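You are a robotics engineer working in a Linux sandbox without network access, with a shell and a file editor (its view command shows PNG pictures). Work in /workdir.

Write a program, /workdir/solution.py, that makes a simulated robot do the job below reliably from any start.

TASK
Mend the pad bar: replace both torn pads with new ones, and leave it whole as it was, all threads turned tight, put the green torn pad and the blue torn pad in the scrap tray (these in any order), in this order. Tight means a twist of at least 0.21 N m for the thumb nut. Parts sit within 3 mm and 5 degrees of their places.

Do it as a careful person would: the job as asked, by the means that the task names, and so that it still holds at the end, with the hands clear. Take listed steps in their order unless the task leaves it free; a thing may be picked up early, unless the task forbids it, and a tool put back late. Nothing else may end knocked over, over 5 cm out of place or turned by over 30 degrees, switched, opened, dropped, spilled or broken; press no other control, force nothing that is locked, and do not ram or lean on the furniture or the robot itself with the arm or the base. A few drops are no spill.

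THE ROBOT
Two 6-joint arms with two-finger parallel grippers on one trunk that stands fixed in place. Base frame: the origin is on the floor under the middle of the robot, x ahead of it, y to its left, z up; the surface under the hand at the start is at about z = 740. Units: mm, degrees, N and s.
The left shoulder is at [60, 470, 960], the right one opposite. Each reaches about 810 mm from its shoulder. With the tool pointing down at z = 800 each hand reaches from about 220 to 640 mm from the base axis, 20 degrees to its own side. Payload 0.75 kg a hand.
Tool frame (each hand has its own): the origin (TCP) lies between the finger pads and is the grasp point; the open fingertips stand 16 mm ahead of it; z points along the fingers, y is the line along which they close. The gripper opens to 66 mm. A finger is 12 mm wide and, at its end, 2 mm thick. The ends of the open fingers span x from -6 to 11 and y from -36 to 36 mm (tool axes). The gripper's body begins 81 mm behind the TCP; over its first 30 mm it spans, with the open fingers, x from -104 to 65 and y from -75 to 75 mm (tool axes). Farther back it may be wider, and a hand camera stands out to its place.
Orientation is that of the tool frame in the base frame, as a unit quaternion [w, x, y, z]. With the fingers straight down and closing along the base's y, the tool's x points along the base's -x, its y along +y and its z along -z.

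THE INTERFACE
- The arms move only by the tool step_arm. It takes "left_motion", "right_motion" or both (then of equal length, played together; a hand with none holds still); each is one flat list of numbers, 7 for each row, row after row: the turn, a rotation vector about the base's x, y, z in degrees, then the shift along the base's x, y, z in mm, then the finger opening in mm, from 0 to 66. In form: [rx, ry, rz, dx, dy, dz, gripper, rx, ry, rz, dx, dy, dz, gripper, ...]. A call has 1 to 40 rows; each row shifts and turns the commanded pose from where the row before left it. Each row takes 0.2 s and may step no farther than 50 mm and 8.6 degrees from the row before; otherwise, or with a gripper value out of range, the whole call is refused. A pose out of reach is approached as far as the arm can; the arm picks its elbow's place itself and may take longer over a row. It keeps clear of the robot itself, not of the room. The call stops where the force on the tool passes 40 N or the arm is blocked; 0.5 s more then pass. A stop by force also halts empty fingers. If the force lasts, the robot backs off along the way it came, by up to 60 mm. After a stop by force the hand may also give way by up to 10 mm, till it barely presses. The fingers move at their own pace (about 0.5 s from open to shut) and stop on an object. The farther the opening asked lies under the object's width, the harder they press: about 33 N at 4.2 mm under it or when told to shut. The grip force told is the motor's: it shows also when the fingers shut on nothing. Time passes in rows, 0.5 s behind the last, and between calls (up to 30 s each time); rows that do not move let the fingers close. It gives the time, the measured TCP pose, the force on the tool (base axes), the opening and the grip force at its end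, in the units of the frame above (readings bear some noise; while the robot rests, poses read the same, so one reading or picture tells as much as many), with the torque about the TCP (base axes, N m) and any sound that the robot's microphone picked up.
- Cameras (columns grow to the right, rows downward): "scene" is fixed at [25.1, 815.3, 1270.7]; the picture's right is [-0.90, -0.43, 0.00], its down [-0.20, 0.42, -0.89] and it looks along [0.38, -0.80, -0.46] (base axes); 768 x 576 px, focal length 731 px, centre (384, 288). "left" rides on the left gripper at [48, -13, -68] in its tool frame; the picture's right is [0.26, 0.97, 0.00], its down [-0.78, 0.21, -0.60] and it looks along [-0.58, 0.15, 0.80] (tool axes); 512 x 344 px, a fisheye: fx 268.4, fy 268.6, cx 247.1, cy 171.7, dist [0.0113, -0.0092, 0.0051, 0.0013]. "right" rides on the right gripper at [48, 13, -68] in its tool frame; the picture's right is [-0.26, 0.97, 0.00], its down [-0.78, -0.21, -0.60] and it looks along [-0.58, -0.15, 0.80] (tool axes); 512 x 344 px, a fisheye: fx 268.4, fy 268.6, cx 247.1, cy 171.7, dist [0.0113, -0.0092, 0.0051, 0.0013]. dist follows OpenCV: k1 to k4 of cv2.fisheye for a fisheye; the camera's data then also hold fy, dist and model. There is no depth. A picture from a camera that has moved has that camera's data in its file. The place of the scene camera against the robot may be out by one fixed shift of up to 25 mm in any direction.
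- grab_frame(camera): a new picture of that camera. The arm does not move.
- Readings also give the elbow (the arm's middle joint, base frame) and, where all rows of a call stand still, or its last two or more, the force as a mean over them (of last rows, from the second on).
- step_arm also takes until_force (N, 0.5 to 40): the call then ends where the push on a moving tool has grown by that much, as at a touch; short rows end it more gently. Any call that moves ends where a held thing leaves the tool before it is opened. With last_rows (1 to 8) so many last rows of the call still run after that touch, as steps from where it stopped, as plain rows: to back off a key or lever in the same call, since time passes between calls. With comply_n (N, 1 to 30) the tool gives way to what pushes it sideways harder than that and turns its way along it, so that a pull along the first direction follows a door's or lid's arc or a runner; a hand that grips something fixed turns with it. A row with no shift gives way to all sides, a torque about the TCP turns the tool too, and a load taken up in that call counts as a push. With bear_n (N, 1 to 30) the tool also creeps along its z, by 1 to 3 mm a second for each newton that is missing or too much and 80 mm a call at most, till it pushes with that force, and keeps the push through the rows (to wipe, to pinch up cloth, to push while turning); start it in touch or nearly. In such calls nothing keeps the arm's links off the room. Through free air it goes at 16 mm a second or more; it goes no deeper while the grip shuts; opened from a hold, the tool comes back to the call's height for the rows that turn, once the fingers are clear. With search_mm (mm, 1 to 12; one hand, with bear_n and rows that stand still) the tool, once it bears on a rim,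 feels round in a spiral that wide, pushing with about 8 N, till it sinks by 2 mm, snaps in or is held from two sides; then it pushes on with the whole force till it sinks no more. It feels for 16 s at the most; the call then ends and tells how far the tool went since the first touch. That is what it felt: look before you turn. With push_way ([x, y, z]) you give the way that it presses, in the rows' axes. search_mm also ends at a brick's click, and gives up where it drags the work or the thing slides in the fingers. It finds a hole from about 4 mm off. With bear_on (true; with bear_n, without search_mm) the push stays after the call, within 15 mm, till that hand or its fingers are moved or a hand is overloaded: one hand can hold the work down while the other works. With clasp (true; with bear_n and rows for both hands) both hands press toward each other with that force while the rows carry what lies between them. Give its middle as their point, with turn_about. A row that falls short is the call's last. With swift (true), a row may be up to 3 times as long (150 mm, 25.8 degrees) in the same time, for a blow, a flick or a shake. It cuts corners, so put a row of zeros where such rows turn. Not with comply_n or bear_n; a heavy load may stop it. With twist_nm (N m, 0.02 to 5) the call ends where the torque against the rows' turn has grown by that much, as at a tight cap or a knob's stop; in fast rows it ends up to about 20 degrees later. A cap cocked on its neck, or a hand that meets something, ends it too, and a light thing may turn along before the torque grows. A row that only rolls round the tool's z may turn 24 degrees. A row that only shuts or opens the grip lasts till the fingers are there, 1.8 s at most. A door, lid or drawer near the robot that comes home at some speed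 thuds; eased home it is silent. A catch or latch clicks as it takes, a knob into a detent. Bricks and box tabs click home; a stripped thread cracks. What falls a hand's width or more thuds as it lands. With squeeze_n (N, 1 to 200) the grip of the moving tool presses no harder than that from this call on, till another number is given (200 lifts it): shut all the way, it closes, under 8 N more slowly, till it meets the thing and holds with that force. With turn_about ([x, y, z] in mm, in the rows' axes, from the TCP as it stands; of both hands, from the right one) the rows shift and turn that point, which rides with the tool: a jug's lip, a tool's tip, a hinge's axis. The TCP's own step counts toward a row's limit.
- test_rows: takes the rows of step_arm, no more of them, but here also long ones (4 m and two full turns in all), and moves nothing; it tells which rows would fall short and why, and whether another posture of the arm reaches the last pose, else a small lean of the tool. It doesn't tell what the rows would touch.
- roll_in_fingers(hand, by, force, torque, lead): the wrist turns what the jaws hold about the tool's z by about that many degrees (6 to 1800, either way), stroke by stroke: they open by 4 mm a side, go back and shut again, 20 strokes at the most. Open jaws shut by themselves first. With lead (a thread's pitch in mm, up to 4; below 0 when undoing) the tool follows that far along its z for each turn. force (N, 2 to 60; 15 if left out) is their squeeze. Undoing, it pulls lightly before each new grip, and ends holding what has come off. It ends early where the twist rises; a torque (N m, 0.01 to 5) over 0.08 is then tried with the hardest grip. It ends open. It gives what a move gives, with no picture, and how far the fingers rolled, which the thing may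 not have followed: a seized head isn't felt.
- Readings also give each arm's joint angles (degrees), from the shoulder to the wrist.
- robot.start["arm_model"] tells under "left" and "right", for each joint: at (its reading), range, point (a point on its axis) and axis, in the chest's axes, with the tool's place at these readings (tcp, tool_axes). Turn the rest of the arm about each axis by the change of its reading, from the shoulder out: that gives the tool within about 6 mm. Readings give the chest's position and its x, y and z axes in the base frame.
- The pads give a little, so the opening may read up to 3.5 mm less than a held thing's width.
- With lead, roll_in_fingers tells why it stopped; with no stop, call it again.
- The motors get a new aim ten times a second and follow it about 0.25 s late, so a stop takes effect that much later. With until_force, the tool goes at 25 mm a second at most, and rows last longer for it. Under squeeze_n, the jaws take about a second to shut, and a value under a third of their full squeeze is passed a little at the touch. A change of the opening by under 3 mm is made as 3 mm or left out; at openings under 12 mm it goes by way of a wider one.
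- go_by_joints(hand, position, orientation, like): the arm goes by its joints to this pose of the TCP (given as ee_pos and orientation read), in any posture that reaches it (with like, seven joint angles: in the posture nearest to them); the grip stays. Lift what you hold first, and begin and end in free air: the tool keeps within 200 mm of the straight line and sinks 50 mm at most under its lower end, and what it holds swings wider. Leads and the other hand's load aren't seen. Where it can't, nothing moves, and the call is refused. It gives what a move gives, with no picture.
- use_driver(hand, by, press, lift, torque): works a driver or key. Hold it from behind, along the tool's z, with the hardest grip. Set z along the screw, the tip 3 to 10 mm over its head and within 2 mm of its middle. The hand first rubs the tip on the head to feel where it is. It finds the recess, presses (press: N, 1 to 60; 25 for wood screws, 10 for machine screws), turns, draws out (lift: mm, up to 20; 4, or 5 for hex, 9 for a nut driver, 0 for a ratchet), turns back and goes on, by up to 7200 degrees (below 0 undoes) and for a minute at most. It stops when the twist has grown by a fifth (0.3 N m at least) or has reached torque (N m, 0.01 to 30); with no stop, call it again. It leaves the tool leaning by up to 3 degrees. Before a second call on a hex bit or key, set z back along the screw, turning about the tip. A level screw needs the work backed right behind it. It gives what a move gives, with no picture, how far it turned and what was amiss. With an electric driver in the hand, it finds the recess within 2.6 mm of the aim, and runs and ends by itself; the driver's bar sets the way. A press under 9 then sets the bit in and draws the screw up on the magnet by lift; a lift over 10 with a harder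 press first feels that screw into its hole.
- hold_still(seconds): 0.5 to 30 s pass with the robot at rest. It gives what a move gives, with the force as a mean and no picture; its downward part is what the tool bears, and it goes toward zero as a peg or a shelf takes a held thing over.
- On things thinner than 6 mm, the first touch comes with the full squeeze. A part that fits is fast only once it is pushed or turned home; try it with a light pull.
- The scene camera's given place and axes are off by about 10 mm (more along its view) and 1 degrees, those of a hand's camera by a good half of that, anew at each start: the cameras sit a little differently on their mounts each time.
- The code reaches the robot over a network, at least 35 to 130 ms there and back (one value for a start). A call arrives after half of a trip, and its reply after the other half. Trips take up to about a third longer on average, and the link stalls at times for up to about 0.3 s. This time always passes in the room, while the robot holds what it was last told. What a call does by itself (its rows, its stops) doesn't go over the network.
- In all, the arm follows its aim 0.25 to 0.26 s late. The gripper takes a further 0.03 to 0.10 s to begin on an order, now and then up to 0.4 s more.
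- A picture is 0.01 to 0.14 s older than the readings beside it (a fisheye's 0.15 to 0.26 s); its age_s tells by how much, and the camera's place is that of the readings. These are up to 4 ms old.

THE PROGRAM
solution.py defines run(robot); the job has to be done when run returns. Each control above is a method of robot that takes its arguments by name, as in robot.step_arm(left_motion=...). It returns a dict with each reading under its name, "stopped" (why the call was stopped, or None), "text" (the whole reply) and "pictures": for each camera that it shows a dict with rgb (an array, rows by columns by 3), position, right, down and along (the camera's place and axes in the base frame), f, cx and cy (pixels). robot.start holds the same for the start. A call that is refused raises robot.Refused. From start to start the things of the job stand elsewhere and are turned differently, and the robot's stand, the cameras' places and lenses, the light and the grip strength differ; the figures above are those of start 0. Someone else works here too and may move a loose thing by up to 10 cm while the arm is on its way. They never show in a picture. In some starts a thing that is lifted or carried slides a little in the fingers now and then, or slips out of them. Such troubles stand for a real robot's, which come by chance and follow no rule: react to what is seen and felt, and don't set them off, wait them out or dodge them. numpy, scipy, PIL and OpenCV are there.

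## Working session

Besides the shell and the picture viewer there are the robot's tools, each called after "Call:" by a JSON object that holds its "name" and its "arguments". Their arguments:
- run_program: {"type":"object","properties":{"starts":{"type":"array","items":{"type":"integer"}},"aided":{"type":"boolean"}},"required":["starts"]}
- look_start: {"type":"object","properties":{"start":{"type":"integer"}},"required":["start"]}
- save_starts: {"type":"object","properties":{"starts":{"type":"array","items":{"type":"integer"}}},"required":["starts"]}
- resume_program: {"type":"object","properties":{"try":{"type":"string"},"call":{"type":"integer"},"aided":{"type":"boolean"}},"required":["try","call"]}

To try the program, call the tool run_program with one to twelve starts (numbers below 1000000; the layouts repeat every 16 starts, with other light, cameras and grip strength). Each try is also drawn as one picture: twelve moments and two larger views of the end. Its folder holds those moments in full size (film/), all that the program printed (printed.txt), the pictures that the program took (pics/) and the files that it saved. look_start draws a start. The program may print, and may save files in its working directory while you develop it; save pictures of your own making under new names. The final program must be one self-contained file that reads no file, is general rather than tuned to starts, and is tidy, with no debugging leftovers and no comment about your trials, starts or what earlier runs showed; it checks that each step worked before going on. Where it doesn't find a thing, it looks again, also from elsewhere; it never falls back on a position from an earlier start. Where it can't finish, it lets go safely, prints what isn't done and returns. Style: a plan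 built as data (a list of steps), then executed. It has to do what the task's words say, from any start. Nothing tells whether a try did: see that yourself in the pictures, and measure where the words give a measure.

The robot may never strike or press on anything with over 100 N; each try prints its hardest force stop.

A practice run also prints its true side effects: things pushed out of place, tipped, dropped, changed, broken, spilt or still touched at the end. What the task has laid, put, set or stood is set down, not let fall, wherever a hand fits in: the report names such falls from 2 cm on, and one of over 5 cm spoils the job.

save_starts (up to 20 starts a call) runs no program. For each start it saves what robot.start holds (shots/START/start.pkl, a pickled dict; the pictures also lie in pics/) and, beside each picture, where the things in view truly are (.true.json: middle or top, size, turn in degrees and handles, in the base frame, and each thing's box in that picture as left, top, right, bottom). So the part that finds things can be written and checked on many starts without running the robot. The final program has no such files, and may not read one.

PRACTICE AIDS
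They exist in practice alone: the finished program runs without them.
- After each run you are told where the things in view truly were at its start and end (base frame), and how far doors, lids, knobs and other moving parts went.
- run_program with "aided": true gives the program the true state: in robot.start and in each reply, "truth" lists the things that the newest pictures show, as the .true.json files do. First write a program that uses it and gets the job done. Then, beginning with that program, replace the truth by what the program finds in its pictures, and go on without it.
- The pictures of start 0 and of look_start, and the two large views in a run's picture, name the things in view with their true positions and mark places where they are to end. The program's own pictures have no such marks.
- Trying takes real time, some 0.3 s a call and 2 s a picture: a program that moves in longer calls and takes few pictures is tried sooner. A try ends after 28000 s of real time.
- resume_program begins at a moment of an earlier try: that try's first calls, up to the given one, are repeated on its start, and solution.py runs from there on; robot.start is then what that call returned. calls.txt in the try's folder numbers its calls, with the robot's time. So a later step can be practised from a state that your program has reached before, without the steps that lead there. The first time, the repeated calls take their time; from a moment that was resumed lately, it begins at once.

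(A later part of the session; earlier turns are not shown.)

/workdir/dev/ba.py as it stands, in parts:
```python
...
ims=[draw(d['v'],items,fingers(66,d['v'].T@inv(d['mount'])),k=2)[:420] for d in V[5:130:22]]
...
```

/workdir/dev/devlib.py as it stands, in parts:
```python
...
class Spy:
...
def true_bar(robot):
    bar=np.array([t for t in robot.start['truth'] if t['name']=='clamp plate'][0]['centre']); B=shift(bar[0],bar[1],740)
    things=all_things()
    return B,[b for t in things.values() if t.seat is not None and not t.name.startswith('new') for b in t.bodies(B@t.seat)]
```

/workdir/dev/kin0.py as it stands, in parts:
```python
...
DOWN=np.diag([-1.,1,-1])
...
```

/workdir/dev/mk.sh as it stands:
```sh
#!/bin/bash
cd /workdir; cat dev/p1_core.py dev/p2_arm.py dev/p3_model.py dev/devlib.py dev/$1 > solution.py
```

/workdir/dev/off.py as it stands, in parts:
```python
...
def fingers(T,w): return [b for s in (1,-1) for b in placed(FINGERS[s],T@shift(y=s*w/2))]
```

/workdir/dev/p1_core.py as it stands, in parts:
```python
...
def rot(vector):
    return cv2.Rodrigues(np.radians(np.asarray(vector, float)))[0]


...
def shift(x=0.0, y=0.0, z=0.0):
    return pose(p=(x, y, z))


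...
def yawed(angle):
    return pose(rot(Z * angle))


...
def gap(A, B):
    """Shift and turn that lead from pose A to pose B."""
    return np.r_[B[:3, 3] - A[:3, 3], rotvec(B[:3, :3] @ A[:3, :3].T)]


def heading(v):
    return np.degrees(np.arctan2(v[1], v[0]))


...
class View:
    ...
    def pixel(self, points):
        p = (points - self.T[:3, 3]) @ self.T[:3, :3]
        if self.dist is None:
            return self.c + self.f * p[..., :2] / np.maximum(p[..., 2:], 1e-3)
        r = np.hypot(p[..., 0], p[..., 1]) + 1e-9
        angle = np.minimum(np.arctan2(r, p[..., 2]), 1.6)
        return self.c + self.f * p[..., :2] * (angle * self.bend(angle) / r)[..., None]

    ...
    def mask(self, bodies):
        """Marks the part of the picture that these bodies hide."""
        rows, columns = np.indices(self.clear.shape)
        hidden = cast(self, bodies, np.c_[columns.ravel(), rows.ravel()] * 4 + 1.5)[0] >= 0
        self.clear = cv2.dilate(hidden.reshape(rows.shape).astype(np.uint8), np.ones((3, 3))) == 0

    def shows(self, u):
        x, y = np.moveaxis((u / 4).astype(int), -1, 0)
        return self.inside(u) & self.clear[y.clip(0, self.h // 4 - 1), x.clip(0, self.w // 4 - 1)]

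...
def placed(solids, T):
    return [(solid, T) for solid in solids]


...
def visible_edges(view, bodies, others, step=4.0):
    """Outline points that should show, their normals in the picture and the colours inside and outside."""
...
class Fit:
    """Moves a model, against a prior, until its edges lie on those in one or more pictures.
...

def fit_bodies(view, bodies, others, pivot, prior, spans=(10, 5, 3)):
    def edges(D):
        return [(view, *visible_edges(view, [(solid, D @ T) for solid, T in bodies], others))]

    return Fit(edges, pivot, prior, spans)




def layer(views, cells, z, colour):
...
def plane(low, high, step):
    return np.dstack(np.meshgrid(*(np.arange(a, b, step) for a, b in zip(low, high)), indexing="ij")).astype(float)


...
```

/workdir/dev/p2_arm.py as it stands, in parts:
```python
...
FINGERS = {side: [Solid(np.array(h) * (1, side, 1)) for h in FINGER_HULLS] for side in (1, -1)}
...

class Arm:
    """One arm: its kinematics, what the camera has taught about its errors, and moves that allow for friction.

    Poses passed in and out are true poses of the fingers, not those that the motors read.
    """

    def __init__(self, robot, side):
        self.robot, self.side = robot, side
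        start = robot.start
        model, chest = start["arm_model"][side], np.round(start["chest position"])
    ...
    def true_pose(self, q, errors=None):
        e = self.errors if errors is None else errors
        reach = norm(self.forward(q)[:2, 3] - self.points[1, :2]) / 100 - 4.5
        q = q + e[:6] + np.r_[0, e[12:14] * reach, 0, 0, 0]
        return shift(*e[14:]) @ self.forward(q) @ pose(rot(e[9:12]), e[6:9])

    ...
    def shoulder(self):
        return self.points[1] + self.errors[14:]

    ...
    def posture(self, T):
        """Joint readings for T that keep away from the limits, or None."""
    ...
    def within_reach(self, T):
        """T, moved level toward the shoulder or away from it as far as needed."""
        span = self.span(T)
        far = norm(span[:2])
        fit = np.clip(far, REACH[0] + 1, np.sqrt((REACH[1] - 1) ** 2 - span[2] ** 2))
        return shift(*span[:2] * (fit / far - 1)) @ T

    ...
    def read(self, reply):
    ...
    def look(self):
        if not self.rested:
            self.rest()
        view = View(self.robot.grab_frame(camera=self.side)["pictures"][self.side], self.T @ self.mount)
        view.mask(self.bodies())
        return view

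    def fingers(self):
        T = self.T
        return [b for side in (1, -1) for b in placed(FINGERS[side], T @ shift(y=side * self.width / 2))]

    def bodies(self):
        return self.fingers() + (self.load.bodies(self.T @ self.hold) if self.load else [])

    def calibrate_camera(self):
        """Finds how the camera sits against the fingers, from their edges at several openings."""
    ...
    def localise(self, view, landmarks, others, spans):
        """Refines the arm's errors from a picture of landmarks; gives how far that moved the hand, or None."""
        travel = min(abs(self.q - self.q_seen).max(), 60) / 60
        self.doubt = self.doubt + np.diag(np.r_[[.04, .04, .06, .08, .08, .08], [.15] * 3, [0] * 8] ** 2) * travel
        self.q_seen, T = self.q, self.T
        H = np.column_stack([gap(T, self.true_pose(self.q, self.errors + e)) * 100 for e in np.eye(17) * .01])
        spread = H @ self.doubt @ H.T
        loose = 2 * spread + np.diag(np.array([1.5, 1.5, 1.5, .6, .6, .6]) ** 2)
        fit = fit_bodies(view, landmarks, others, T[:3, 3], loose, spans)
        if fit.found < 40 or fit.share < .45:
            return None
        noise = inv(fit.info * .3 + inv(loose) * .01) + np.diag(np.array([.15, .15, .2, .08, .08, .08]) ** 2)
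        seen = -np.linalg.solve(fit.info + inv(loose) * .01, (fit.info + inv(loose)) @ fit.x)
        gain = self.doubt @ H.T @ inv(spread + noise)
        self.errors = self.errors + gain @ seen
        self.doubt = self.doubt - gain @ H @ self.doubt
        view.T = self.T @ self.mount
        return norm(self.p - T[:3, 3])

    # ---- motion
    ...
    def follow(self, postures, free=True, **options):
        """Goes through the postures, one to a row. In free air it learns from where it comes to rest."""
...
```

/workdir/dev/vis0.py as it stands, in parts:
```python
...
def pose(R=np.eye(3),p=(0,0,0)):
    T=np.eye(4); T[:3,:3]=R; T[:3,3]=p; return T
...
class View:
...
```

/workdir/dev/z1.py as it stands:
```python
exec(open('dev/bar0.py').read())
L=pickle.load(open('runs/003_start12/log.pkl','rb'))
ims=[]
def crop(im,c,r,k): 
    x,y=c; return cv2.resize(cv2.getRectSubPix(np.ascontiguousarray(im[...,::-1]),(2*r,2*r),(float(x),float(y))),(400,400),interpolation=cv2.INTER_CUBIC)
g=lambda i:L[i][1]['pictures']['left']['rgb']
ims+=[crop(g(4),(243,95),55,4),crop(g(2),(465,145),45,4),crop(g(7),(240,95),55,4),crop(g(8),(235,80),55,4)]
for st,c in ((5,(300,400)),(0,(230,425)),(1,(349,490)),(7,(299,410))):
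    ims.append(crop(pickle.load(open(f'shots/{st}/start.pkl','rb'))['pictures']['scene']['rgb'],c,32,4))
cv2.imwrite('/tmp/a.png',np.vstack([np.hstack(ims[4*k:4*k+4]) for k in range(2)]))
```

```bash
cd /workdir/dev; cat p3_model.py; cat devlib.py; cat off.py; cat sheet.py
```

```text
# ---------------------------------------------------------------- the things (origins under their middles)

TABLE_Z = 740.0
BASE_TOP, PLATE_SEAT, SPACER_SEAT, NUT_SEAT, STUD_TOP = 20.0, 32.0, 40.0, 64.0, 76.0
THREAD, PITCH = 7.5, 1.25
STUD_Y = {"left": 142.0, "right": -142.0}
SLOT_Y = {"green": 96.0, "red": 32.0, "white": -32.0, "blue": -96.0}
DOME = [(20.1, 12), (19.2, 19), (17.9, 25), (16.2, 30.9), (14.0, 36), (11.5, 40.3), (8.5, 43.4), (5.1, 45.35), (.1, 46)]
BOTH = (-1, 1)


@dataclass
class Kind:
    solids: list
    marks: list                   # groups of (colour, points) by which it is found
    period: float = 360           # the turn after which it looks the same
    berth: float = 8              # the room that hands keep from it
    pinch: tuple = (3.5, 12, 0)   # x and z of the point between the fingers that takes it, and its height on it
    grips: tuple = ()             # the hand's turns against it
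    opening: float = OPEN
    width: tuple = (0, 0)         # what the opening may read when it is held
    entry: float = 0              # how far above its seat in the bar it first meets a rim

    def __post_init__(self):
        self.points = np.vstack([solid.points for solid in self.solids])
        self.radius = norm(self.points[:, :2], axis=1).max()
        self.height = self.points[:, 2].max()


def around(x, y, z):
    return np.vstack([grid((-x, x), (-.7 * y, 0, .7 * y), [z]), grid((-.7 * x, 0, .7 * x), (-y, y), [z])])


def pad(colour, torn=False):
    solids = [box((-24, 24), (-24, 24), (0, 12), "wood"), lathe(DOME, colour)]
    if torn:
        solids = [solids[0], lathe(DOME[:4], colour), lathe([(16.2, 30.9)] + DOME[4:], "any", traced=False)]
    marks = [(colour, ring(15, 16, 8)), ("black" if torn else colour, ring(4, 41, 6)),
             ("wood", grid((-20, 20), (-20, 20), [12])), ("table", around(31, 31, 6))]
    return Kind(solids, marks, 90, pinch=(3.5, 12, 7.5), grips=(0, 90, 180, 270), width=(41, 50), entry=3)


BASE = Kind(
    [box((-47.1, 32), (-160.6, 160.6), (19.9, 20), "metal"),
     box((-47.1, 32), (-160.6, 160.6), (0, 19.8), "table", traced=False)]
    + [box((-44, -33.1), (y - 20, y + 20), (20.1, 20.2), colour, traced=colour != "white") for colour, y in SLOT_Y.items()]
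    + [box((-11.4, 11.4), (s * 160.6, s * 181), (3.1, 3.2), "metal") for s in BOTH]
    + [box((-27.5, 27.5), (y + s * 24.7, y + s * 27.5), (20, 23), "metal", traced=False)
       for y in SLOT_Y.values() for s in BOTH]
    + [lathe([(4, 20), (4, 75), (3, 76)], at=(0, y), sides=12) for y in STUD_Y.values()],
    [("red", np.vstack([ring(9, 80, 4, (0, y)) for y in STUD_Y.values()] + [ring(8, 50, 4, (0, SLOT_Y["red"]))])),
     ("white", ring(8, 50, 4, (0, SLOT_Y["white"]))), ("black", grid((-19, 19), (-125, -64, 0, 64, 125), [40])),
     ("table", grid((-68, 52), (-140, -70, 0, 70, 140), [20]))],
    berth=1.5)
PLATE = Kind(
    [box((-26.9, 26.9), (-158, 158), (0, 8), "black", bores=[(y, 20.7) for y in SLOT_Y.values()])],
    [("black", grid((-17, 0, 17), (-150, -128, -64, 0, 64, 128, 150), [8])),
     ("table", grid((-8, 8), SLOT_Y.values(), [4])), ("table", around(38, 168, 4))],
    180, 3, (3.5, 12, 5), (0, 180), OPEN, (50, 57), STUD_TOP - PLATE_SEAT)
SPACER = Kind(
    [lathe([(9, 23.9), (9, 24)], "chrome"), lathe([(5, 24.1), (5, 24.2)], "any"), lathe([(9, 0), (9, 23.8)], "table", traced=False)],
    [("chrome", ring(7, 24, 10)), ("table", ring(13, 24, 10))],
    0, 4, (3.5, 12, 10), tuple(range(0, 360, 15)), 36, (13, 20), STUD_TOP - SPACER_SEAT)
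NUT = Kind(
    [lathe([(13.7, 8.6), (13.7, 19)], "red"), lathe([(4.15, 19.6), (4.15, 19.7)], "black"), lathe([(7, 0), (7, 8.6)])]
    + [lathe([(4.93, 8.6), (4.93, 19)], "red", 10.9 * rot(Z * a)[:2, 0], 12) for a in range(30, 390, 60)],
    [("red", ring(9, 17, 8)), ("red", apply(yawed(30), ring(14.3, 19, 6))), ("table", ring(23, 14, 10))],
    60, 4, (.7, 11, 8.6), tuple(range(30, 390, 60)), 44, (24, 33), STUD_TOP - NUT_SEAT - THREAD)
TRAY = Kind(
    [box((-82, 82), (-57, 57), (0, 4), "yellow", traced=False)]
    + [box((s * 82, s * 85), (-50, 50), (0, 30), "yellow") for s in BOTH]
    + [box((-75, 75), (s * 57, s * 60), (0, 30), "yellow") for s in BOTH]
    + [Solid([(s * x, t * y, z) for x, y in ((75, 60), (72, 57), (82, 47), (85, 50), (82, 57)) for z in (0, 30)],
             "yellow", False) for s in BOTH for t in BOTH],
    [("yellow", around(78, 53, 30)), ("table", around(96, 71, 26))],
    180, 3)
TRAY_FLOOR = 4.0
LEAFLET = Kind(
    [Solid([(x, y, z) for x, z in ((-96, 0), (57, 265), (96, 0)) for y in (-210, 210)], "white")],
    [("white", np.vstack([grid([-96 + z * 153 / 265], np.linspace(-200, 200, 11), [z]) for z in (8, 70, 140)])),
     ("table", grid([-106], np.linspace(-200, 200, 9), [0])), ("table", grid((-90, -70), (-222, 222), [0]))],
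    berth=15)


class Thing:
    def __init__(self, name, kind, seat=None):
        self.name, self.kind, self.seat = name, kind, seat
        self.T = None        # its pose, once known
        self.seated = False  # it sits at its seat in the bar
        self.firm = False    # it has not stirred since the start, so it serves as a landmark

    def bodies(self, T=None):
        return placed(self.kind.solids, self.T if T is None else T)


def all_things():
    things = [Thing("bar", BASE, shift()), Thing("plate", PLATE, shift(z=PLATE_SEAT)),
              Thing("tray", TRAY), Thing("leaflet", LEAFLET)]
    for side, y in STUD_Y.items():
        things += [Thing(f"{side} spacer", SPACER, shift(0, y, SPACER_SEAT)), Thing(f"{side} nut", NUT, shift(0, y, NUT_SEAT))]
    for colour, y in SLOT_Y.items():
        seat = shift(0, y, BASE_TOP)
        if colour in ("green", "blue"):
            things += [Thing(f"torn {colour} pad", pad(colour, True), seat), Thing(f"new {colour} pad", pad(colour), seat)]
        else:
            things.append(Thing(f"{colour} pad", pad(colour), seat))
    return {thing.name: thing for thing in things}


import pickle, time
np.set_printoptions(precision=2, suppress=True, linewidth=200)
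def draw(view, bodies, others=(), k=2):
    im = cv2.resize(np.ascontiguousarray(view.rgb[..., ::-1]), None, fx=k, fy=k, interpolation=cv2.INTER_CUBIC)
    if bodies:
        for u in view.pixel(visible_edges(view, list(bodies), list(others), 3)[0]):
            cv2.circle(im, tuple(np.rint((u + .5) * k - .5).astype(int)), 1, (255, 0, 255), -1)
    return im
class Spy:
    def __init__(s, robot, n=0): s.r = robot; s.n = n; s.start = robot.start; s.Refused = robot.Refused; s.last = None; s.truth = robot.start.get('truth'); s.t = robot.start.get('t', 0)
    def __getattr__(s, name):
        def call(**k):
            s.n += 1; r = getattr(s.r, name)(**k); s.last = r
            if name == 'grab_frame': s.truth = r.get('truth'); s.picture = r['pictures'][k['camera']]
            else: s.t = r.get('t', s.t)
            return r
        return call
def brief(r,side='left'):
    return ' | '.join(l for l in r['text'].split('\n') if not l.startswith(('right_' if side=='left' else 'left_','chest')) and 'elbow' not in l and 'orient' not in l and 'joint' not in l)
def true_bar(robot):
    bar=np.array([t for t in robot.start['truth'] if t['name']=='clamp plate'][0]['centre']); B=shift(bar[0],bar[1],740)
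    things=all_things()
    return B,[b for t in things.values() if t.seat is not None and not t.name.startswith('new') for b in t.bodies(B@t.seat)]
import os,sys
for f in ('p1_core','p2_arm','p3_model','devlib'): exec(open(f'/workdir/dev/{f}.py').read())
def ortho(view,F,xs,ys,z,k=8,grid=5):
    x=np.arange(xs[1],xs[0],-1/k); y=np.arange(ys[1],ys[0],-1/k)
    P=np.dstack([*np.meshgrid(x,y,indexing='ij'),np.full((len(x),len(y)),z)])
    u=view.pixel(apply(F,P)).astype(np.float32)
    im=cv2.remap(np.ascontiguousarray(view.rgb[...,::-1]),u,None,cv2.INTER_CUBIC)
    im=(255*(im/255.)**.6).astype(np.uint8)
    for gx in range(int(np.ceil(xs[0]/grid))*grid,int(xs[1])+1,grid):
        for gy in range(int(np.ceil(ys[0]/grid))*grid,int(ys[1])+1,grid):
            cv2.circle(im,(int((ys[1]-gy)*k),int((xs[1]-gx)*k)),2 if gx==0 or gy==0 else 1,(0,0,255),-1)
    return im
def fingers(T,w): return [b for s in (1,-1) for b in placed(FINGERS[s],T@shift(y=s*w/2))]
import pickle,cv2,numpy as np,sys
log=pickle.load(open(sys.argv[1],'rb'))
idx=[int(i) for i in sys.argv[2].split(',')] if len(sys.argv)>2 else range(len(log))
k=float(sys.argv[3]) if len(sys.argv)>3 else 1; cols=int(sys.argv[4]) if len(sys.argv)>4 else 3
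ims=[]
for i in idx:
    im=cv2.resize(np.ascontiguousarray(log[i][1]['rgb'][...,::-1]),None,fx=k,fy=k,interpolation=cv2.INTER_CUBIC); cv2.putText(im,f'{i} {log[i][0]}',(5,15),0,.5,(0,0,255),1); ims.append(im)
while len(ims)%cols: ims.append(ims[0]*0)
cv2.imwrite('/tmp/m.png',np.vstack([np.hstack(ims[i:i+cols]) for i in range(0,len(ims),cols)]))
print([(i,l[0]) for i,l in enumerate(log)])
```

View /workdir/start0/pics/000_scene.png

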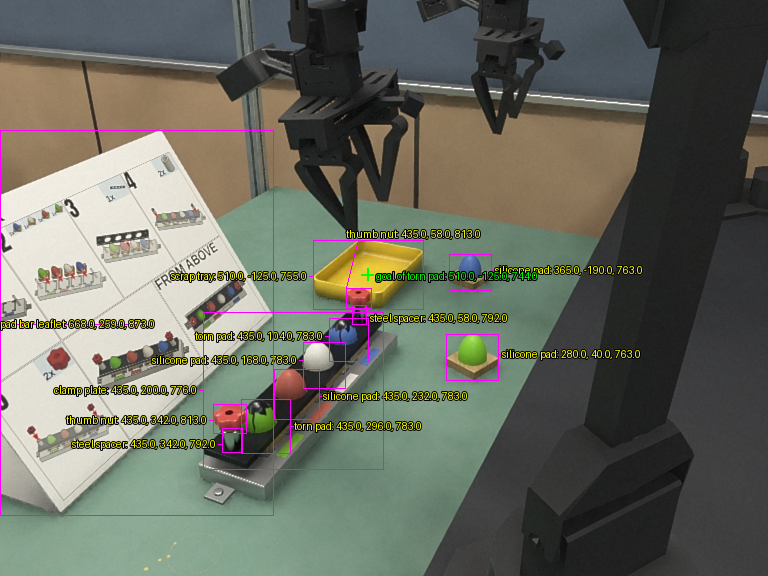

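```bash
cd /workdir; ls shots/0 shots/0/pics; cat shots/0/pics/*scene*.true.json | head -c 3500; echo; cat dev/exp9.py; cat dev/exp8.py; cat dev/exp6.py
```

```text
shots/0:
pics
start.pkl

shots/0/pics:
000_left.json
000_left.png
000_left.true.json
000_right.json
000_right.png
000_right.true.json
000_scene.json
000_scene.png
000_scene.true.json
{"time_s": 0.0, "things": [{"name": "silicone pad", "centre": [280.0, 40.0, 763.0], "size": [48.0, 48.0, 46.0], "yaw": 159.0, "tilt": 0, "foot_top_z": [740.0, 786.0], "box": [446, 334, 498, 380]}, {"name": "silicone pad", "centre": [435.0, 232.0, 783.0], "size": [48.0, 48.0, 46.0], "yaw": -90.0, "tilt": 0, "foot_top_z": [760.0, 806.0], "box": [274, 369, 319, 419]}, {"name": "silicone pad", "centre": [435.0, 168.0, 783.0], "size": [48.0, 48.0, 46.0], "yaw": -90.0, "tilt": 0, "foot_top_z": [760.0, 806.0], "box": [303, 342, 345, 388]}, {"name": "silicone pad", "centre": [365.0, -190.0, 763.0], "size": [48.0, 48.0, 46.0], "yaw": 163.0, "tilt": 0, "foot_top_z": [740.0, 786.0], "box": [449, 254, 491, 290]}, {"name": "clamp plate", "centre": [435.0, 200.0, 776.0], "size": [316.0, 54.0, 8.0], "yaw": -90.0, "tilt": 0, "foot_top_z": [772.0, 780.0], "box": [203, 312, 383, 469]}, {"name": "steel spacer", "centre": [435.0, 342.0, 792.0], "size": [18.0, 17.0, 24.0], "yaw": -90.0, "tilt": 0, "foot_top_z": [780.0, 804.0], "box": [222, 428, 242, 452]}, {"name": "steel spacer", "centre": [435.0, 58.0, 792.0], "size": [18.0, 17.0, 24.0], "yaw": -90.0, "tilt": 0, "foot_top_z": [780.0, 804.0], "box": [352, 305, 366, 324]}, {"name": "thumb nut", "centre": [435.0, 342.0, 813.0], "size": [31.0, 31.0, 19.0], "yaw": -90.0, "tilt": 0, "foot_top_z": [804.0, 823.0], "box": [213, 404, 246, 433]}, {"name": "thumb nut", "centre": [435.0, 58.0, 813.0], "size":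 [31.0, 31.0, 19.0], "yaw": -90.0, "tilt": 0, "foot_top_z": [804.0, 823.0], "box": [346, 288, 371, 308]}, {"name": "torn pad", "centre": [435.0, 296.0, 783.0], "size": [48.0, 48.0, 46.0], "yaw": -90.0, "tilt": 0, "foot_top_z": [760.0, 806.0], "box": [241, 399, 290, 453]}, {"name": "torn pad", "centre": [435.0, 104.0, 783.0], "size": [48.0, 48.0, 46.0], "yaw": -90.0, "tilt": 0, "foot_top_z": [760.0, 806.0], "box": [329, 318, 368, 361]}, {"name": "scrap tray", "top": [510.0, -125.0, 744.0], "size": [164.0, 114.0], "yaw": -90.0}, {"name": "scrap tray", "centre": [510.0, -125.0, 755.0], "size": [170.0, 120.0, 30.0], "yaw": -90.0, "tilt": 0, "foot_top_z": [740.0, 770.0], "box": [313, 240, 423, 309]}, {"name": "pad bar leaflet", "centre": [668.0, 259.0, 873.0], "size": [420.0, 193.0, 265.0], "yaw": -86.0, "tilt": 0, "foot_top_z": [740.0, 1005.0], "box": [0, 130, 273, 515]}]}
def run(robot):
    robot=Spy(robot); rng=np.random.default_rng(0)
    L,R=Arm(robot,'left'),Arm(robot,'right')
    R.move(pose(DOWN,(280,-430,1000)),30); a=L
    B,M=true_bar(robot)
    a.move(pose(rot(Y*15)@DOWN,(270,430,900)),30); print(a.calibrate_camera())
    for p,yaw,sp in (((-50,0,220),0,(30,30,20,10,5,3)),((-40,90,140),-30,(15,10,5,3)),((0,0,130),-90,(10,5,3)),((0,-40,120),-60,(10,5,3))):
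        T=pose(rot(Z*yaw)@DOWN,apply(B,p)); a.move(T,30); print(a.localise(a.look(),M,a.fingers(),sp))
    q0=a.q.copy(); T0=a.T; log=[]
    C=a.forward(q0+a.trail(q0,0))
    for i in range(16):
        a.send([shift(*rng.normal(0,.3 if i<8 else 3,3))@C,C],66)
        v=a.look(); f=fit_bodies(v,M,a.fingers(),a.p,[2,2,2,.6,.6,.6]); log.append((robot.picture,a.T,a.mount,a.width))
        print(a.q-q0,'read',gap(T0,a.T),'miss',f.x,'%.2f'%f.share)
    pickle.dump(log,open('log.pkl','wb'))
def run(robot):
    robot=Spy(robot); rng=np.random.default_rng(0)
    L,R=Arm(robot,'left'),Arm(robot,'right')
    R.move(pose(DOWN,(280,-430,1000)),30); a=L
    T=pose(rot(Z*-60)@DOWN,(400,150,860)); a.move(T,30); q0=a.q.copy(); p0=a.p
    def show(tag):
        r=robot.last; print(tag,a.q-q0,np.array(r['left_joint angles'])[JOINTS]-q0,a.p-p0)
    for i in range(6): a.read(robot.hold_still(seconds=.5)); show('hold')
    for i in range(8): a.send([a.command],66); show('zero')
    for i in range(3): a.read(robot.hold_still(seconds=.5)); show('hold')
    log=[]
    C=a.command
    for i in range(8):
        a.send([shift(z=10)@C,shift(z=10)@C]+[shift(z=10-2*k)@C for k in range(1,6)],66); show('updown')
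    for i in range(8):
        a.send([shift(z=20)@C,shift(z=20)@C,shift(z=10)@C,C,C,C],66); show('fast')
def run(robot):
    robot=Spy(robot,33)
    (L,R),B=load_arms(robot,'/workdir/runs/007_start12/s1.pkl')
    a=L; log=[]
    def roll(deg,opening,dz=0,**o):
        n=int(abs(deg)/23)+1
        return [(shift(z=dz*k/n)@a.command@pose(rot(Z*deg*k/n)),opening) for k in range(1,n+1)]
    def shot(tag):
        a.read(robot.hold_still(seconds=.5)); r=robot.grab_frame(camera='left'); log.append((tag,r['pictures']['left'],a.T@a.mount,a.T,a.width,r.get('truth')))
    def hand(p,yaw): return pose(rot(Z*yaw)@DOWN,p)@shift(x=-.7)
    def park(p,yaw,op):
        T=a.T; assert not a.move(shift(z=60)@T,pace=10); shot('held'); a.move(hand((p[0],p[1],T[2,3]+60),yaw)); a.move(hand((p[0],p[1],p[2]+8),yaw),pace=12); a.move(hand((p[0],p[1],p[2]-2),yaw),pace=3,free=False); print('down',a.p-p,a.force)
        a.grip(op); a.move(hand((p[0],p[1],p[2]+50),yaw),pace=10); shot('parked'); a.move(hand((p[0],p[1],900),yaw))
    for s,spot in ((1,(400,450)),(-1,(340,450))):
        c=apply(B,(0,142*s,0))
        yaw=-30 if s>0 else -90
        a.move(hand(c+(0,0,110),yaw),opening=40); a.read(robot.hold_still(seconds=.5)); f=a.localise(a.look(),bar_model(B,nuts=(1,-1) if s>0 else (-1,),spacers=(1,-1) if s>0 else (-1,)),a.fingers()); print(f.x,f.share);  a.move(hand(c+(0,0,79),yaw),pace=5); a.settle(hand(c+(0,0,79),yaw),tries=2,within=1)
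        back=60*np.floor((a.q[5]-a.limits[5,0]-5)/60); a.send(roll(back,40))
        for i in range(9):
            a.grip(0); a.send(roll(-300,0,.9)); print(s,i,a.width,a.p-c)
            if i<8:
                a.grip(40); a.send(roll(300,40)); a.move(hand(c+(0,0,79+i*.9),heading(a.T[:3,1])-90),free=False)
        dz=a.p[2]-811.4
        assert not a.move(shift(z=20)@a.T,pace=3,free=False)
        print('lifted',a.p-c,a.force)
        a.send(roll(150,0)); yaw=heading(a.T[:3,1])-90
        park((*spot,740+dz),yaw,45)
        for yw in (0,-90):
            a.move(hand(c+(0,0,100),yw),opening=66); shot('spacer')
        a.move(hand(c+(0,0,62),-90),pace=6,opening=34); a.settle(hand(c+(0,0,62),-90),tries=2,within=1); a.grip(0); print('spacer',a.width); shot('spacer grip')
        park((spot[0],spot[1]+70,762),-90,34)
        for yw in (0,-90):
            a.move(hand(c+(0,0,150),yw),opening=66);a.move(hand(c+(0,0,90),yw),opening=66); shot('stud')
        a.move(hand(c+(0,0,150),-90))
    save_arms('s2',[L,R],B,robot.n)
    c=B[:3,3]
    a.move(hand(c+(0,0,150),-90)); shot('plate'); a.move(hand(c+(0,0,70),-90),pace=10); a.settle(hand(c+(0,0,70),-90),tries=3); a.move(hand(c+(0,0,47),-90),pace=4); print(a.p-c); a.grip(0); print('plate',a.width,a.force); shot('plate grip')
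    T=a.T
    for z in (5,10,20,30,40,50,70):
        a.move(shift(z=z)@T,pace=4,free=False); print(z,gap(T,a.T),a.force,a.width)
    shot('plate held'); robot.grab_frame(camera='scene')
    a.move(hand((265,330,860),-90)); a.move(hand((265,330,765),-90),pace=10); a.move(hand((265,330,754),-90),pace=3,free=False); print(a.p,a.force); a.grip(66); a.move(hand((265,330,850),-90),pace=10); shot('plate parked')
    a.move(hand((265,400,800),-90)); shot('plate parked')
    a.move(hand((265,400,900),-90))
    for p,yw in (((0,96,110),-90),((0,96,110),0),((0,0,150),0),((0,142,90),-90),((0,142,90),0)):
        a.move(hand(c+p,yw)); shot('open')
    T=hand(c+(0,96,100),-90); a.move(T); a.settle(T,tries=2)
    save_arms('s3',[L,R],B,robot.n)
    a.move(hand(c+(0,96,41),-90),pace=6); print(a.p-c); a.grip(0); print('pad',a.width); shot('pad grip')
    park((460,470,761),-90,66)
    for p,yw in (((0,96,150),-90),((0,96,70),-90),((0,96,90),0),((0,96,90),-45)):
        a.move(hand(c+p,yw)); shot('slot')
    save_arms('s4',[L,R],B,robot.n)
    robot.grab_frame(camera='scene')
    pickle.dump(log,open('log.pkl','wb'))
```

```bash
cd /workdir; python3 dev/sheet.py runs/012_start12/log.pkl 0,1,2,4,5,7,20,23,24,27,31,33
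```

```text
[(0, 'held'), (1, 'parked'), (2, 'spacer'), (3, 'spacer'), (4, 'spacer grip'), (5, 'held'), (6, 'parked'), (7, 'stud'), (8, 'stud'), (9, 'held'), (10, 'parked'), (11, 'spacer'), (12, 'spacer'), (13, 'spacer grip'), (14, 'held'), (15, 'parked'), (16, 'stud'), (17, 'stud'), (18, 'plate'), (19, 'plate grip'), (20, 'plate held'), (21, 'plate parked'), (22, 'plate parked'), (23, 'open'), (24, 'open'), (25, 'open'), (26, 'open'), (27, 'open'), (28, 'pad grip'), (29, 'held'), (30, 'parked'), (31, 'slot'), (32, 'slot'), (33, 'slot'), (34, 'slot')]
```

View /tmp/m.png

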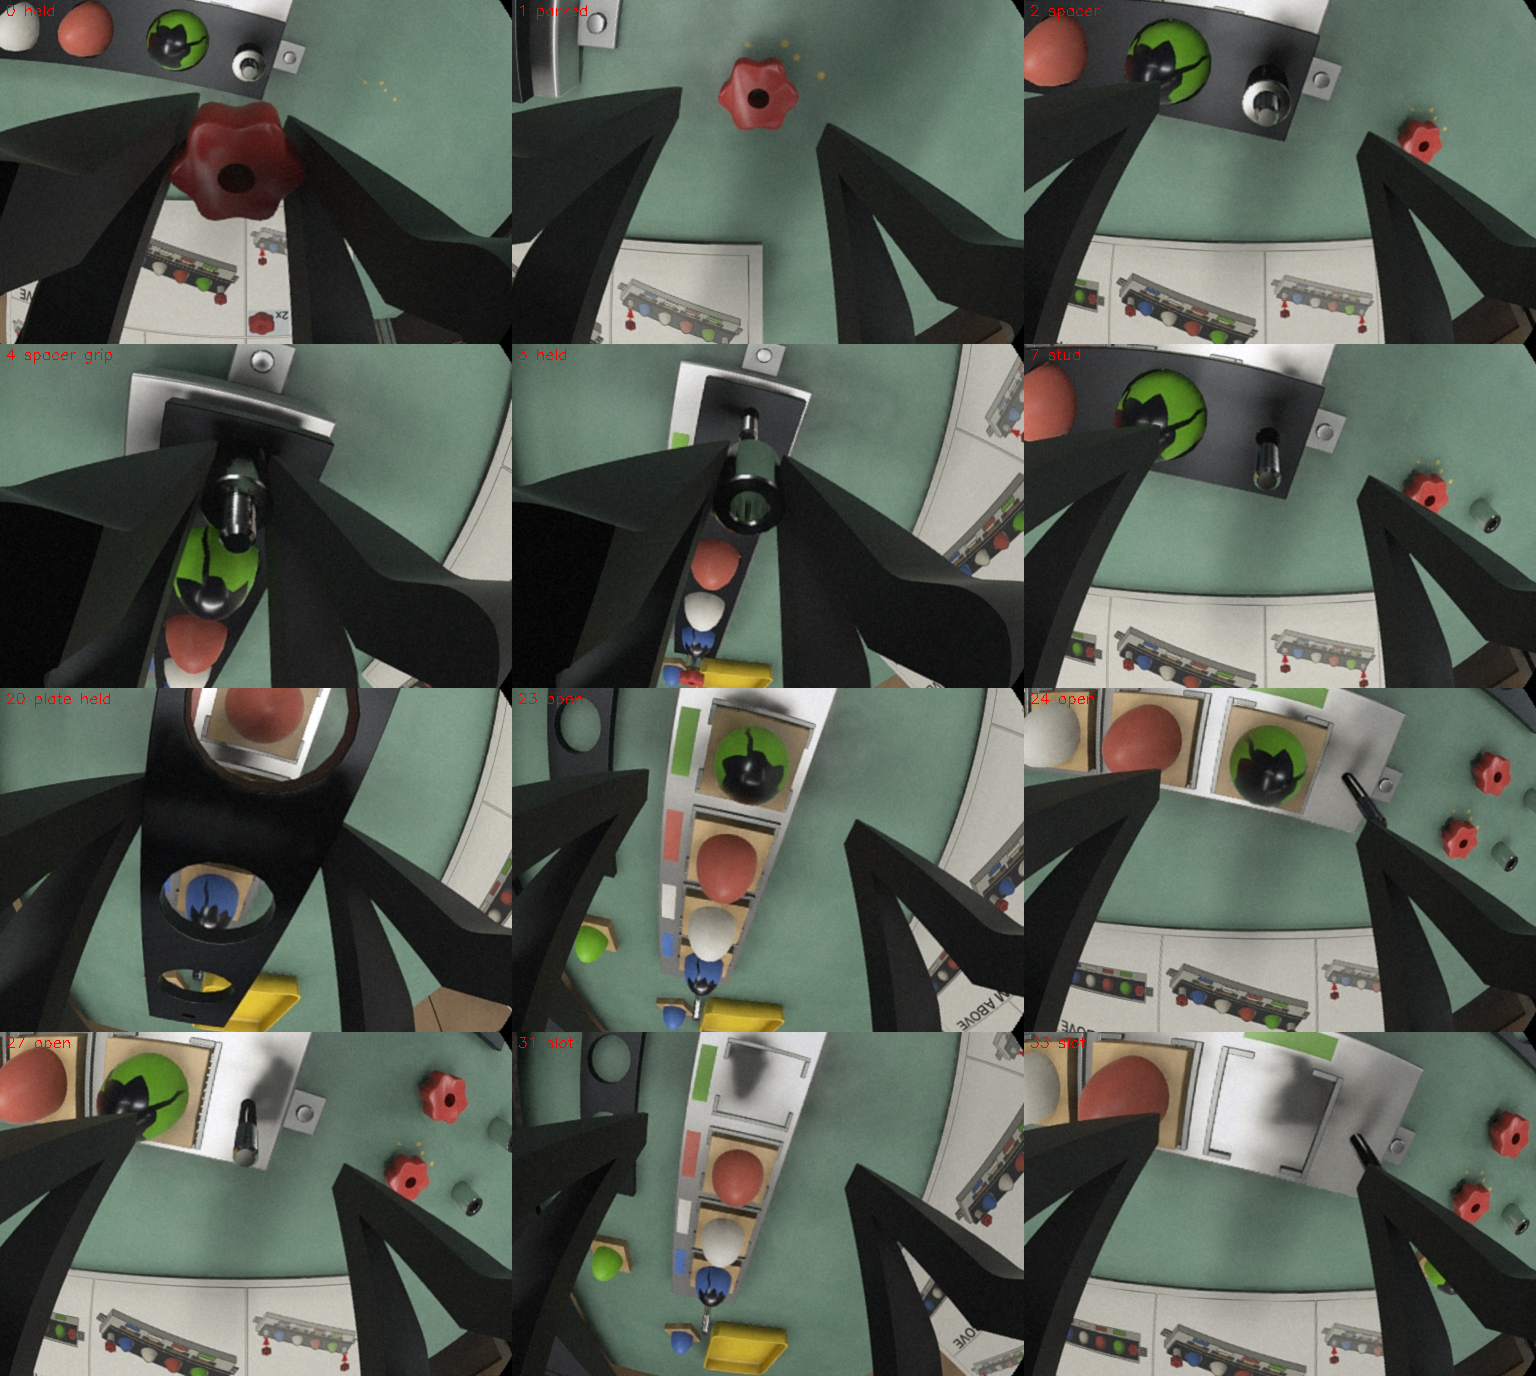

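```bash
cd /workdir/dev; mkdir -p old2; mv an?.py ba.py bar?.py exp[1-9].py fing?.py kin0.py m?.py vis0.py z1.py mounts.pkl poses.pkl old2/ 2>/dev/null
cat > cov.py <<'E'
exec(open('/workdir/dev/off.py').read())
class R: pass
r=R(); r.start=pickle.load(open('/workdir/shots/0/start.pkl','rb'))
arms=[Arm(r,s) for s in ('left','right')]
cells=plane((150,-700),(800,760),5)
tot=np.zeros(cells.shape[:2]); ims=[]
LOOK=[(-20,270,10),(15,270,10),(50,290,10),(68,430,10),(52,480,-5),(30,380,-10),(5,330,-15)]
for a in arms:
    cnt=np.zeros(cells.shape[:2])
    for sw,rad,lean in LOOK:
        F=shift(*a.shoulder[:2],1000)@yawed(-a.outward*sw)
        T=a.within_reach(F@pose(rot(Y*lean)@DOWN,(rad,0,0)))
        a.q=a.posture(T); print(T[:3,3],a.q)
        v=View(r.start['pictures'][a.side],a.T@a.mount); v.mask(a.fingers())
        P=np.dstack([cells,np.full(cells.shape[:2],740)])
        cnt+=v.shows(v.pixel(P))&(norm(P-v.T[:3,3],axis=2)<520)
    ims.append(cnt)
im=np.dstack([ims[0]*50,ims[0]*0,ims[1]*50]).clip(0,255).astype(np.uint8)[::-1,::-1]
im=cv2.resize(im,None,fx=3,fy=3,interpolation=cv2.INTER_NEAREST)
f=lambda x,y:(int((760-y)/5*3),int((800-x)/5*3))
cv2.rectangle(im,f(200,-450),f(650,600),(0,255,0),1); cv2.rectangle(im,f(290,-110),f(570,360),(255,255,255),1)
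cv2.imwrite('/tmp/m.png',im)
E
python3 cov.py
```

```text
[ 313.72  562.35 1000.  ] [-20.    -8.84 112.11  -0.    86.77  -0.04]
[ 320.8   400.12 1000.  ] [ 15.    -8.84 112.11  -0.    86.77  -0.04]
[ 246.41  247.85 1000.  ] [ 50.    -5.14 108.13  -0.    87.06  -0.04]
[ 221.08   71.31 1000.  ] [68.   21.52 72.41 -0.   96.12 -0.04]
[ 355.52   91.75 1000.  ] [52.   21.04 72.72 -0.   81.29 -0.04]
[ 389.09  280.   1000.  ] [ 30.    -1.36 103.8   -0.    67.6   -0.04]
[ 388.74  441.24 1000.  ] [  5.   -13.61 117.63  -0.    61.03  -0.04]
[ 313.72 -562.35 1000.  ] [-20.01  -8.86 112.13   0.    86.78  -0.05]
[ 320.8  -400.12 1000.  ] [ 14.99  -8.86 112.13   0.    86.78  -0.05]
[ 246.41 -247.85 1000.  ] [ 49.99  -5.16 108.15   0.    87.06  -0.05]
[ 221.08  -71.31 1000.  ] [67.99 21.5  72.43  0.   96.12 -0.05]
[ 355.52  -91.75 1000.  ] [51.99 21.03 72.73  0.   81.29 -0.05]
[ 389.09 -280.   1000.  ] [ 29.99  -1.38 103.81   0.    67.61  -0.06]
[ 388.74 -441.24 1000.  ] [  4.99 -13.63 117.64   0.01  61.04  -0.06]
```

View /tmp/m.png

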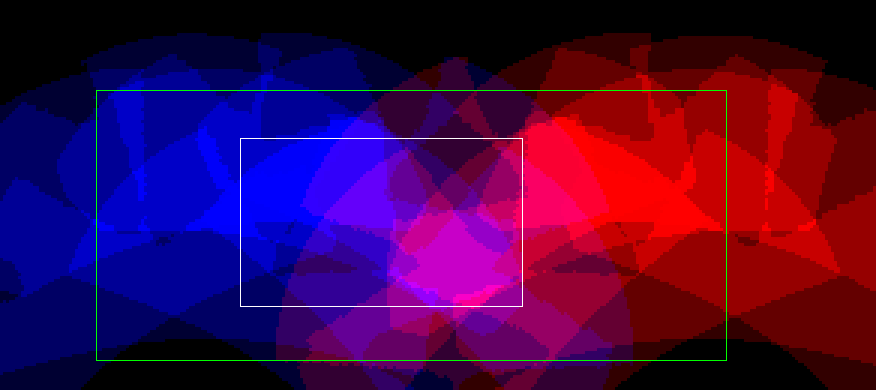

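```bash
cd /workdir/dev; python3 - <<'E'
s=open('p2_arm.py').read()
s=s.replace('''        view = View(self.robot.grab_frame(camera=self.side)["pictures"][self.side], self.T @ self.mount)
        view.mask(self.bodies())
        return view

    def fingers(self):
        T = self.T
        return [b for side in (1, -1) for b in placed(FINGERS[side], T @ shift(y=side * self.width / 2))]

    def bodies(self):
        return self.fingers() + (self.load.bodies(self.T @ self.hold) if self.load else [])
''','''        view = Shot(self)
        view.mask(view.fingers() + (self.load.bodies(self.T @ self.hold) if self.load else []))
        return view
''')
s=s.replace('''class Arm:
    """One arm''','''class Shot(View):
    """A picture from a hand's camera, whose pose follows what is learnt about the arm afterwards."""

    def __init__(self, arm):
        super().__init__(arm.robot.grab_frame(camera=arm.side)["pictures"][arm.side])
        self.arm, self.q, self.width = arm, arm.q, arm.width
        self.update()

    def update(self):
        self.hand = self.arm.true_pose(self.q)
        self.T = self.hand @ self.arm.mount
        return self

    def fingers(self):
        return [b for side in (1, -1) for b in placed(FINGERS[side], self.hand @ shift(y=side * self.width / 2))]


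class Arm:
    """One arm''')
s=s.replace('''        travel = min(abs(self.q - self.q_seen).max(), 60) / 60
''','''        travel = min(abs(view.q - self.q_seen).max(), 60) / 60
''')
s=s.replace('''        self.q_seen, T = self.q, self.T
        H = np.column_stack([gap(T, self.true_pose(self.q, self.errors + e)) * 100 for e in np.eye(17) * .01])
''','''        self.q_seen, T = view.q, view.update().hand
        H = np.column_stack([gap(T, self.true_pose(view.q, self.errors + e)) * 100 for e in np.eye(17) * .01])
''')
s=s.replace('''        fit = fit_bodies(view, landmarks, others, T[:3, 3], loose, spans)
''','''        fit = fit_bodies([view], landmarks, others, T[:3, 3], loose, spans)
''')
s=s.replace('''        view.T = self.T @ self.mount
        return norm(self.p - T[:3, 3])
''','''        return norm(gap(T, view.update().hand)[:3])
''')
open('p2_arm.py','w').write(s)
s=open('p1_core.py').read()
s=s.replace('''def fit_bodies(view, bodies, others, pivot, prior, spans=(10, 5, 3)):
    def edges(D):
        return [(view, *visible_edges(view, [(solid, D @ T) for solid, T in bodies], others))]

    return Fit(edges, pivot, prior, spans)



''','''def fit_bodies(views, bodies, others, pivot, prior, spans=(10, 5, 3)):
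    def edges(D):
        moved = [(solid, D @ T) for solid, T in bodies]
        return [(view, *visible_edges(view, moved, others + view.fingers())) for view in views]

    return Fit(edges, pivot, prior, spans)

''')
open('p1_core.py','w').write(s)
E
cat > exp10.py <<'E'
LOOK=[(-20,270,10),(15,270,10),(50,290,10),(68,430,10),(52,480,-5),(30,380,-10),(5,330,-15)]
def run(robot):
    robot=Spy(robot); arms=[Arm(robot,'left'),Arm(robot,'right')]; log=[]
    def go(a,T):
        q=a.posture(T); n=int(max(abs(q-a.q).max()/5,norm(T[:3,3]-a.p)/35))+1
        a.follow(list(np.linspace(a.q,q,n+1)[1:]))
    rest=lambda a: pose(rot(Y*15)@DOWN,(270,430*a.outward,900))
    for a in arms: go(a,shift(z=110)@rest(a)); go(a,rest(a))
    for a in arms:
        print(a.calibrate_camera()); go(a,shift(z=100)@rest(a))
        for sw,rad,lean in LOOK:
            T=a.within_reach(shift(*a.shoulder[:2],1000)@yawed(-a.outward*sw)@pose(rot(Y*lean)@DOWN,(rad,0,0)))
            go(a,T); a.look(); log.append((a.side,robot.picture,a.q,a.width,a.mount))
        if a.side=='right':
            B=true_bar(robot)[0]; d=B[:3,3]-a.shoulder
            T=a.within_reach(shift(*B[:2,3],1000)@yawed(heading(d))@pose(rot(Y*-12)@DOWN,(-110,0,0)))
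            go(a,T); a.look(); log.append((a.side,robot.picture,a.q,a.width,a.mount))
        go(a,shift(z=100)@rest(a)); go(a,rest(a))
    st={k:v for k,v in robot.start.items()}
    pickle.dump((st,log),open('log.pkl','wb'))
E
./mk.sh exp10.py
```

```text
(no output)
```

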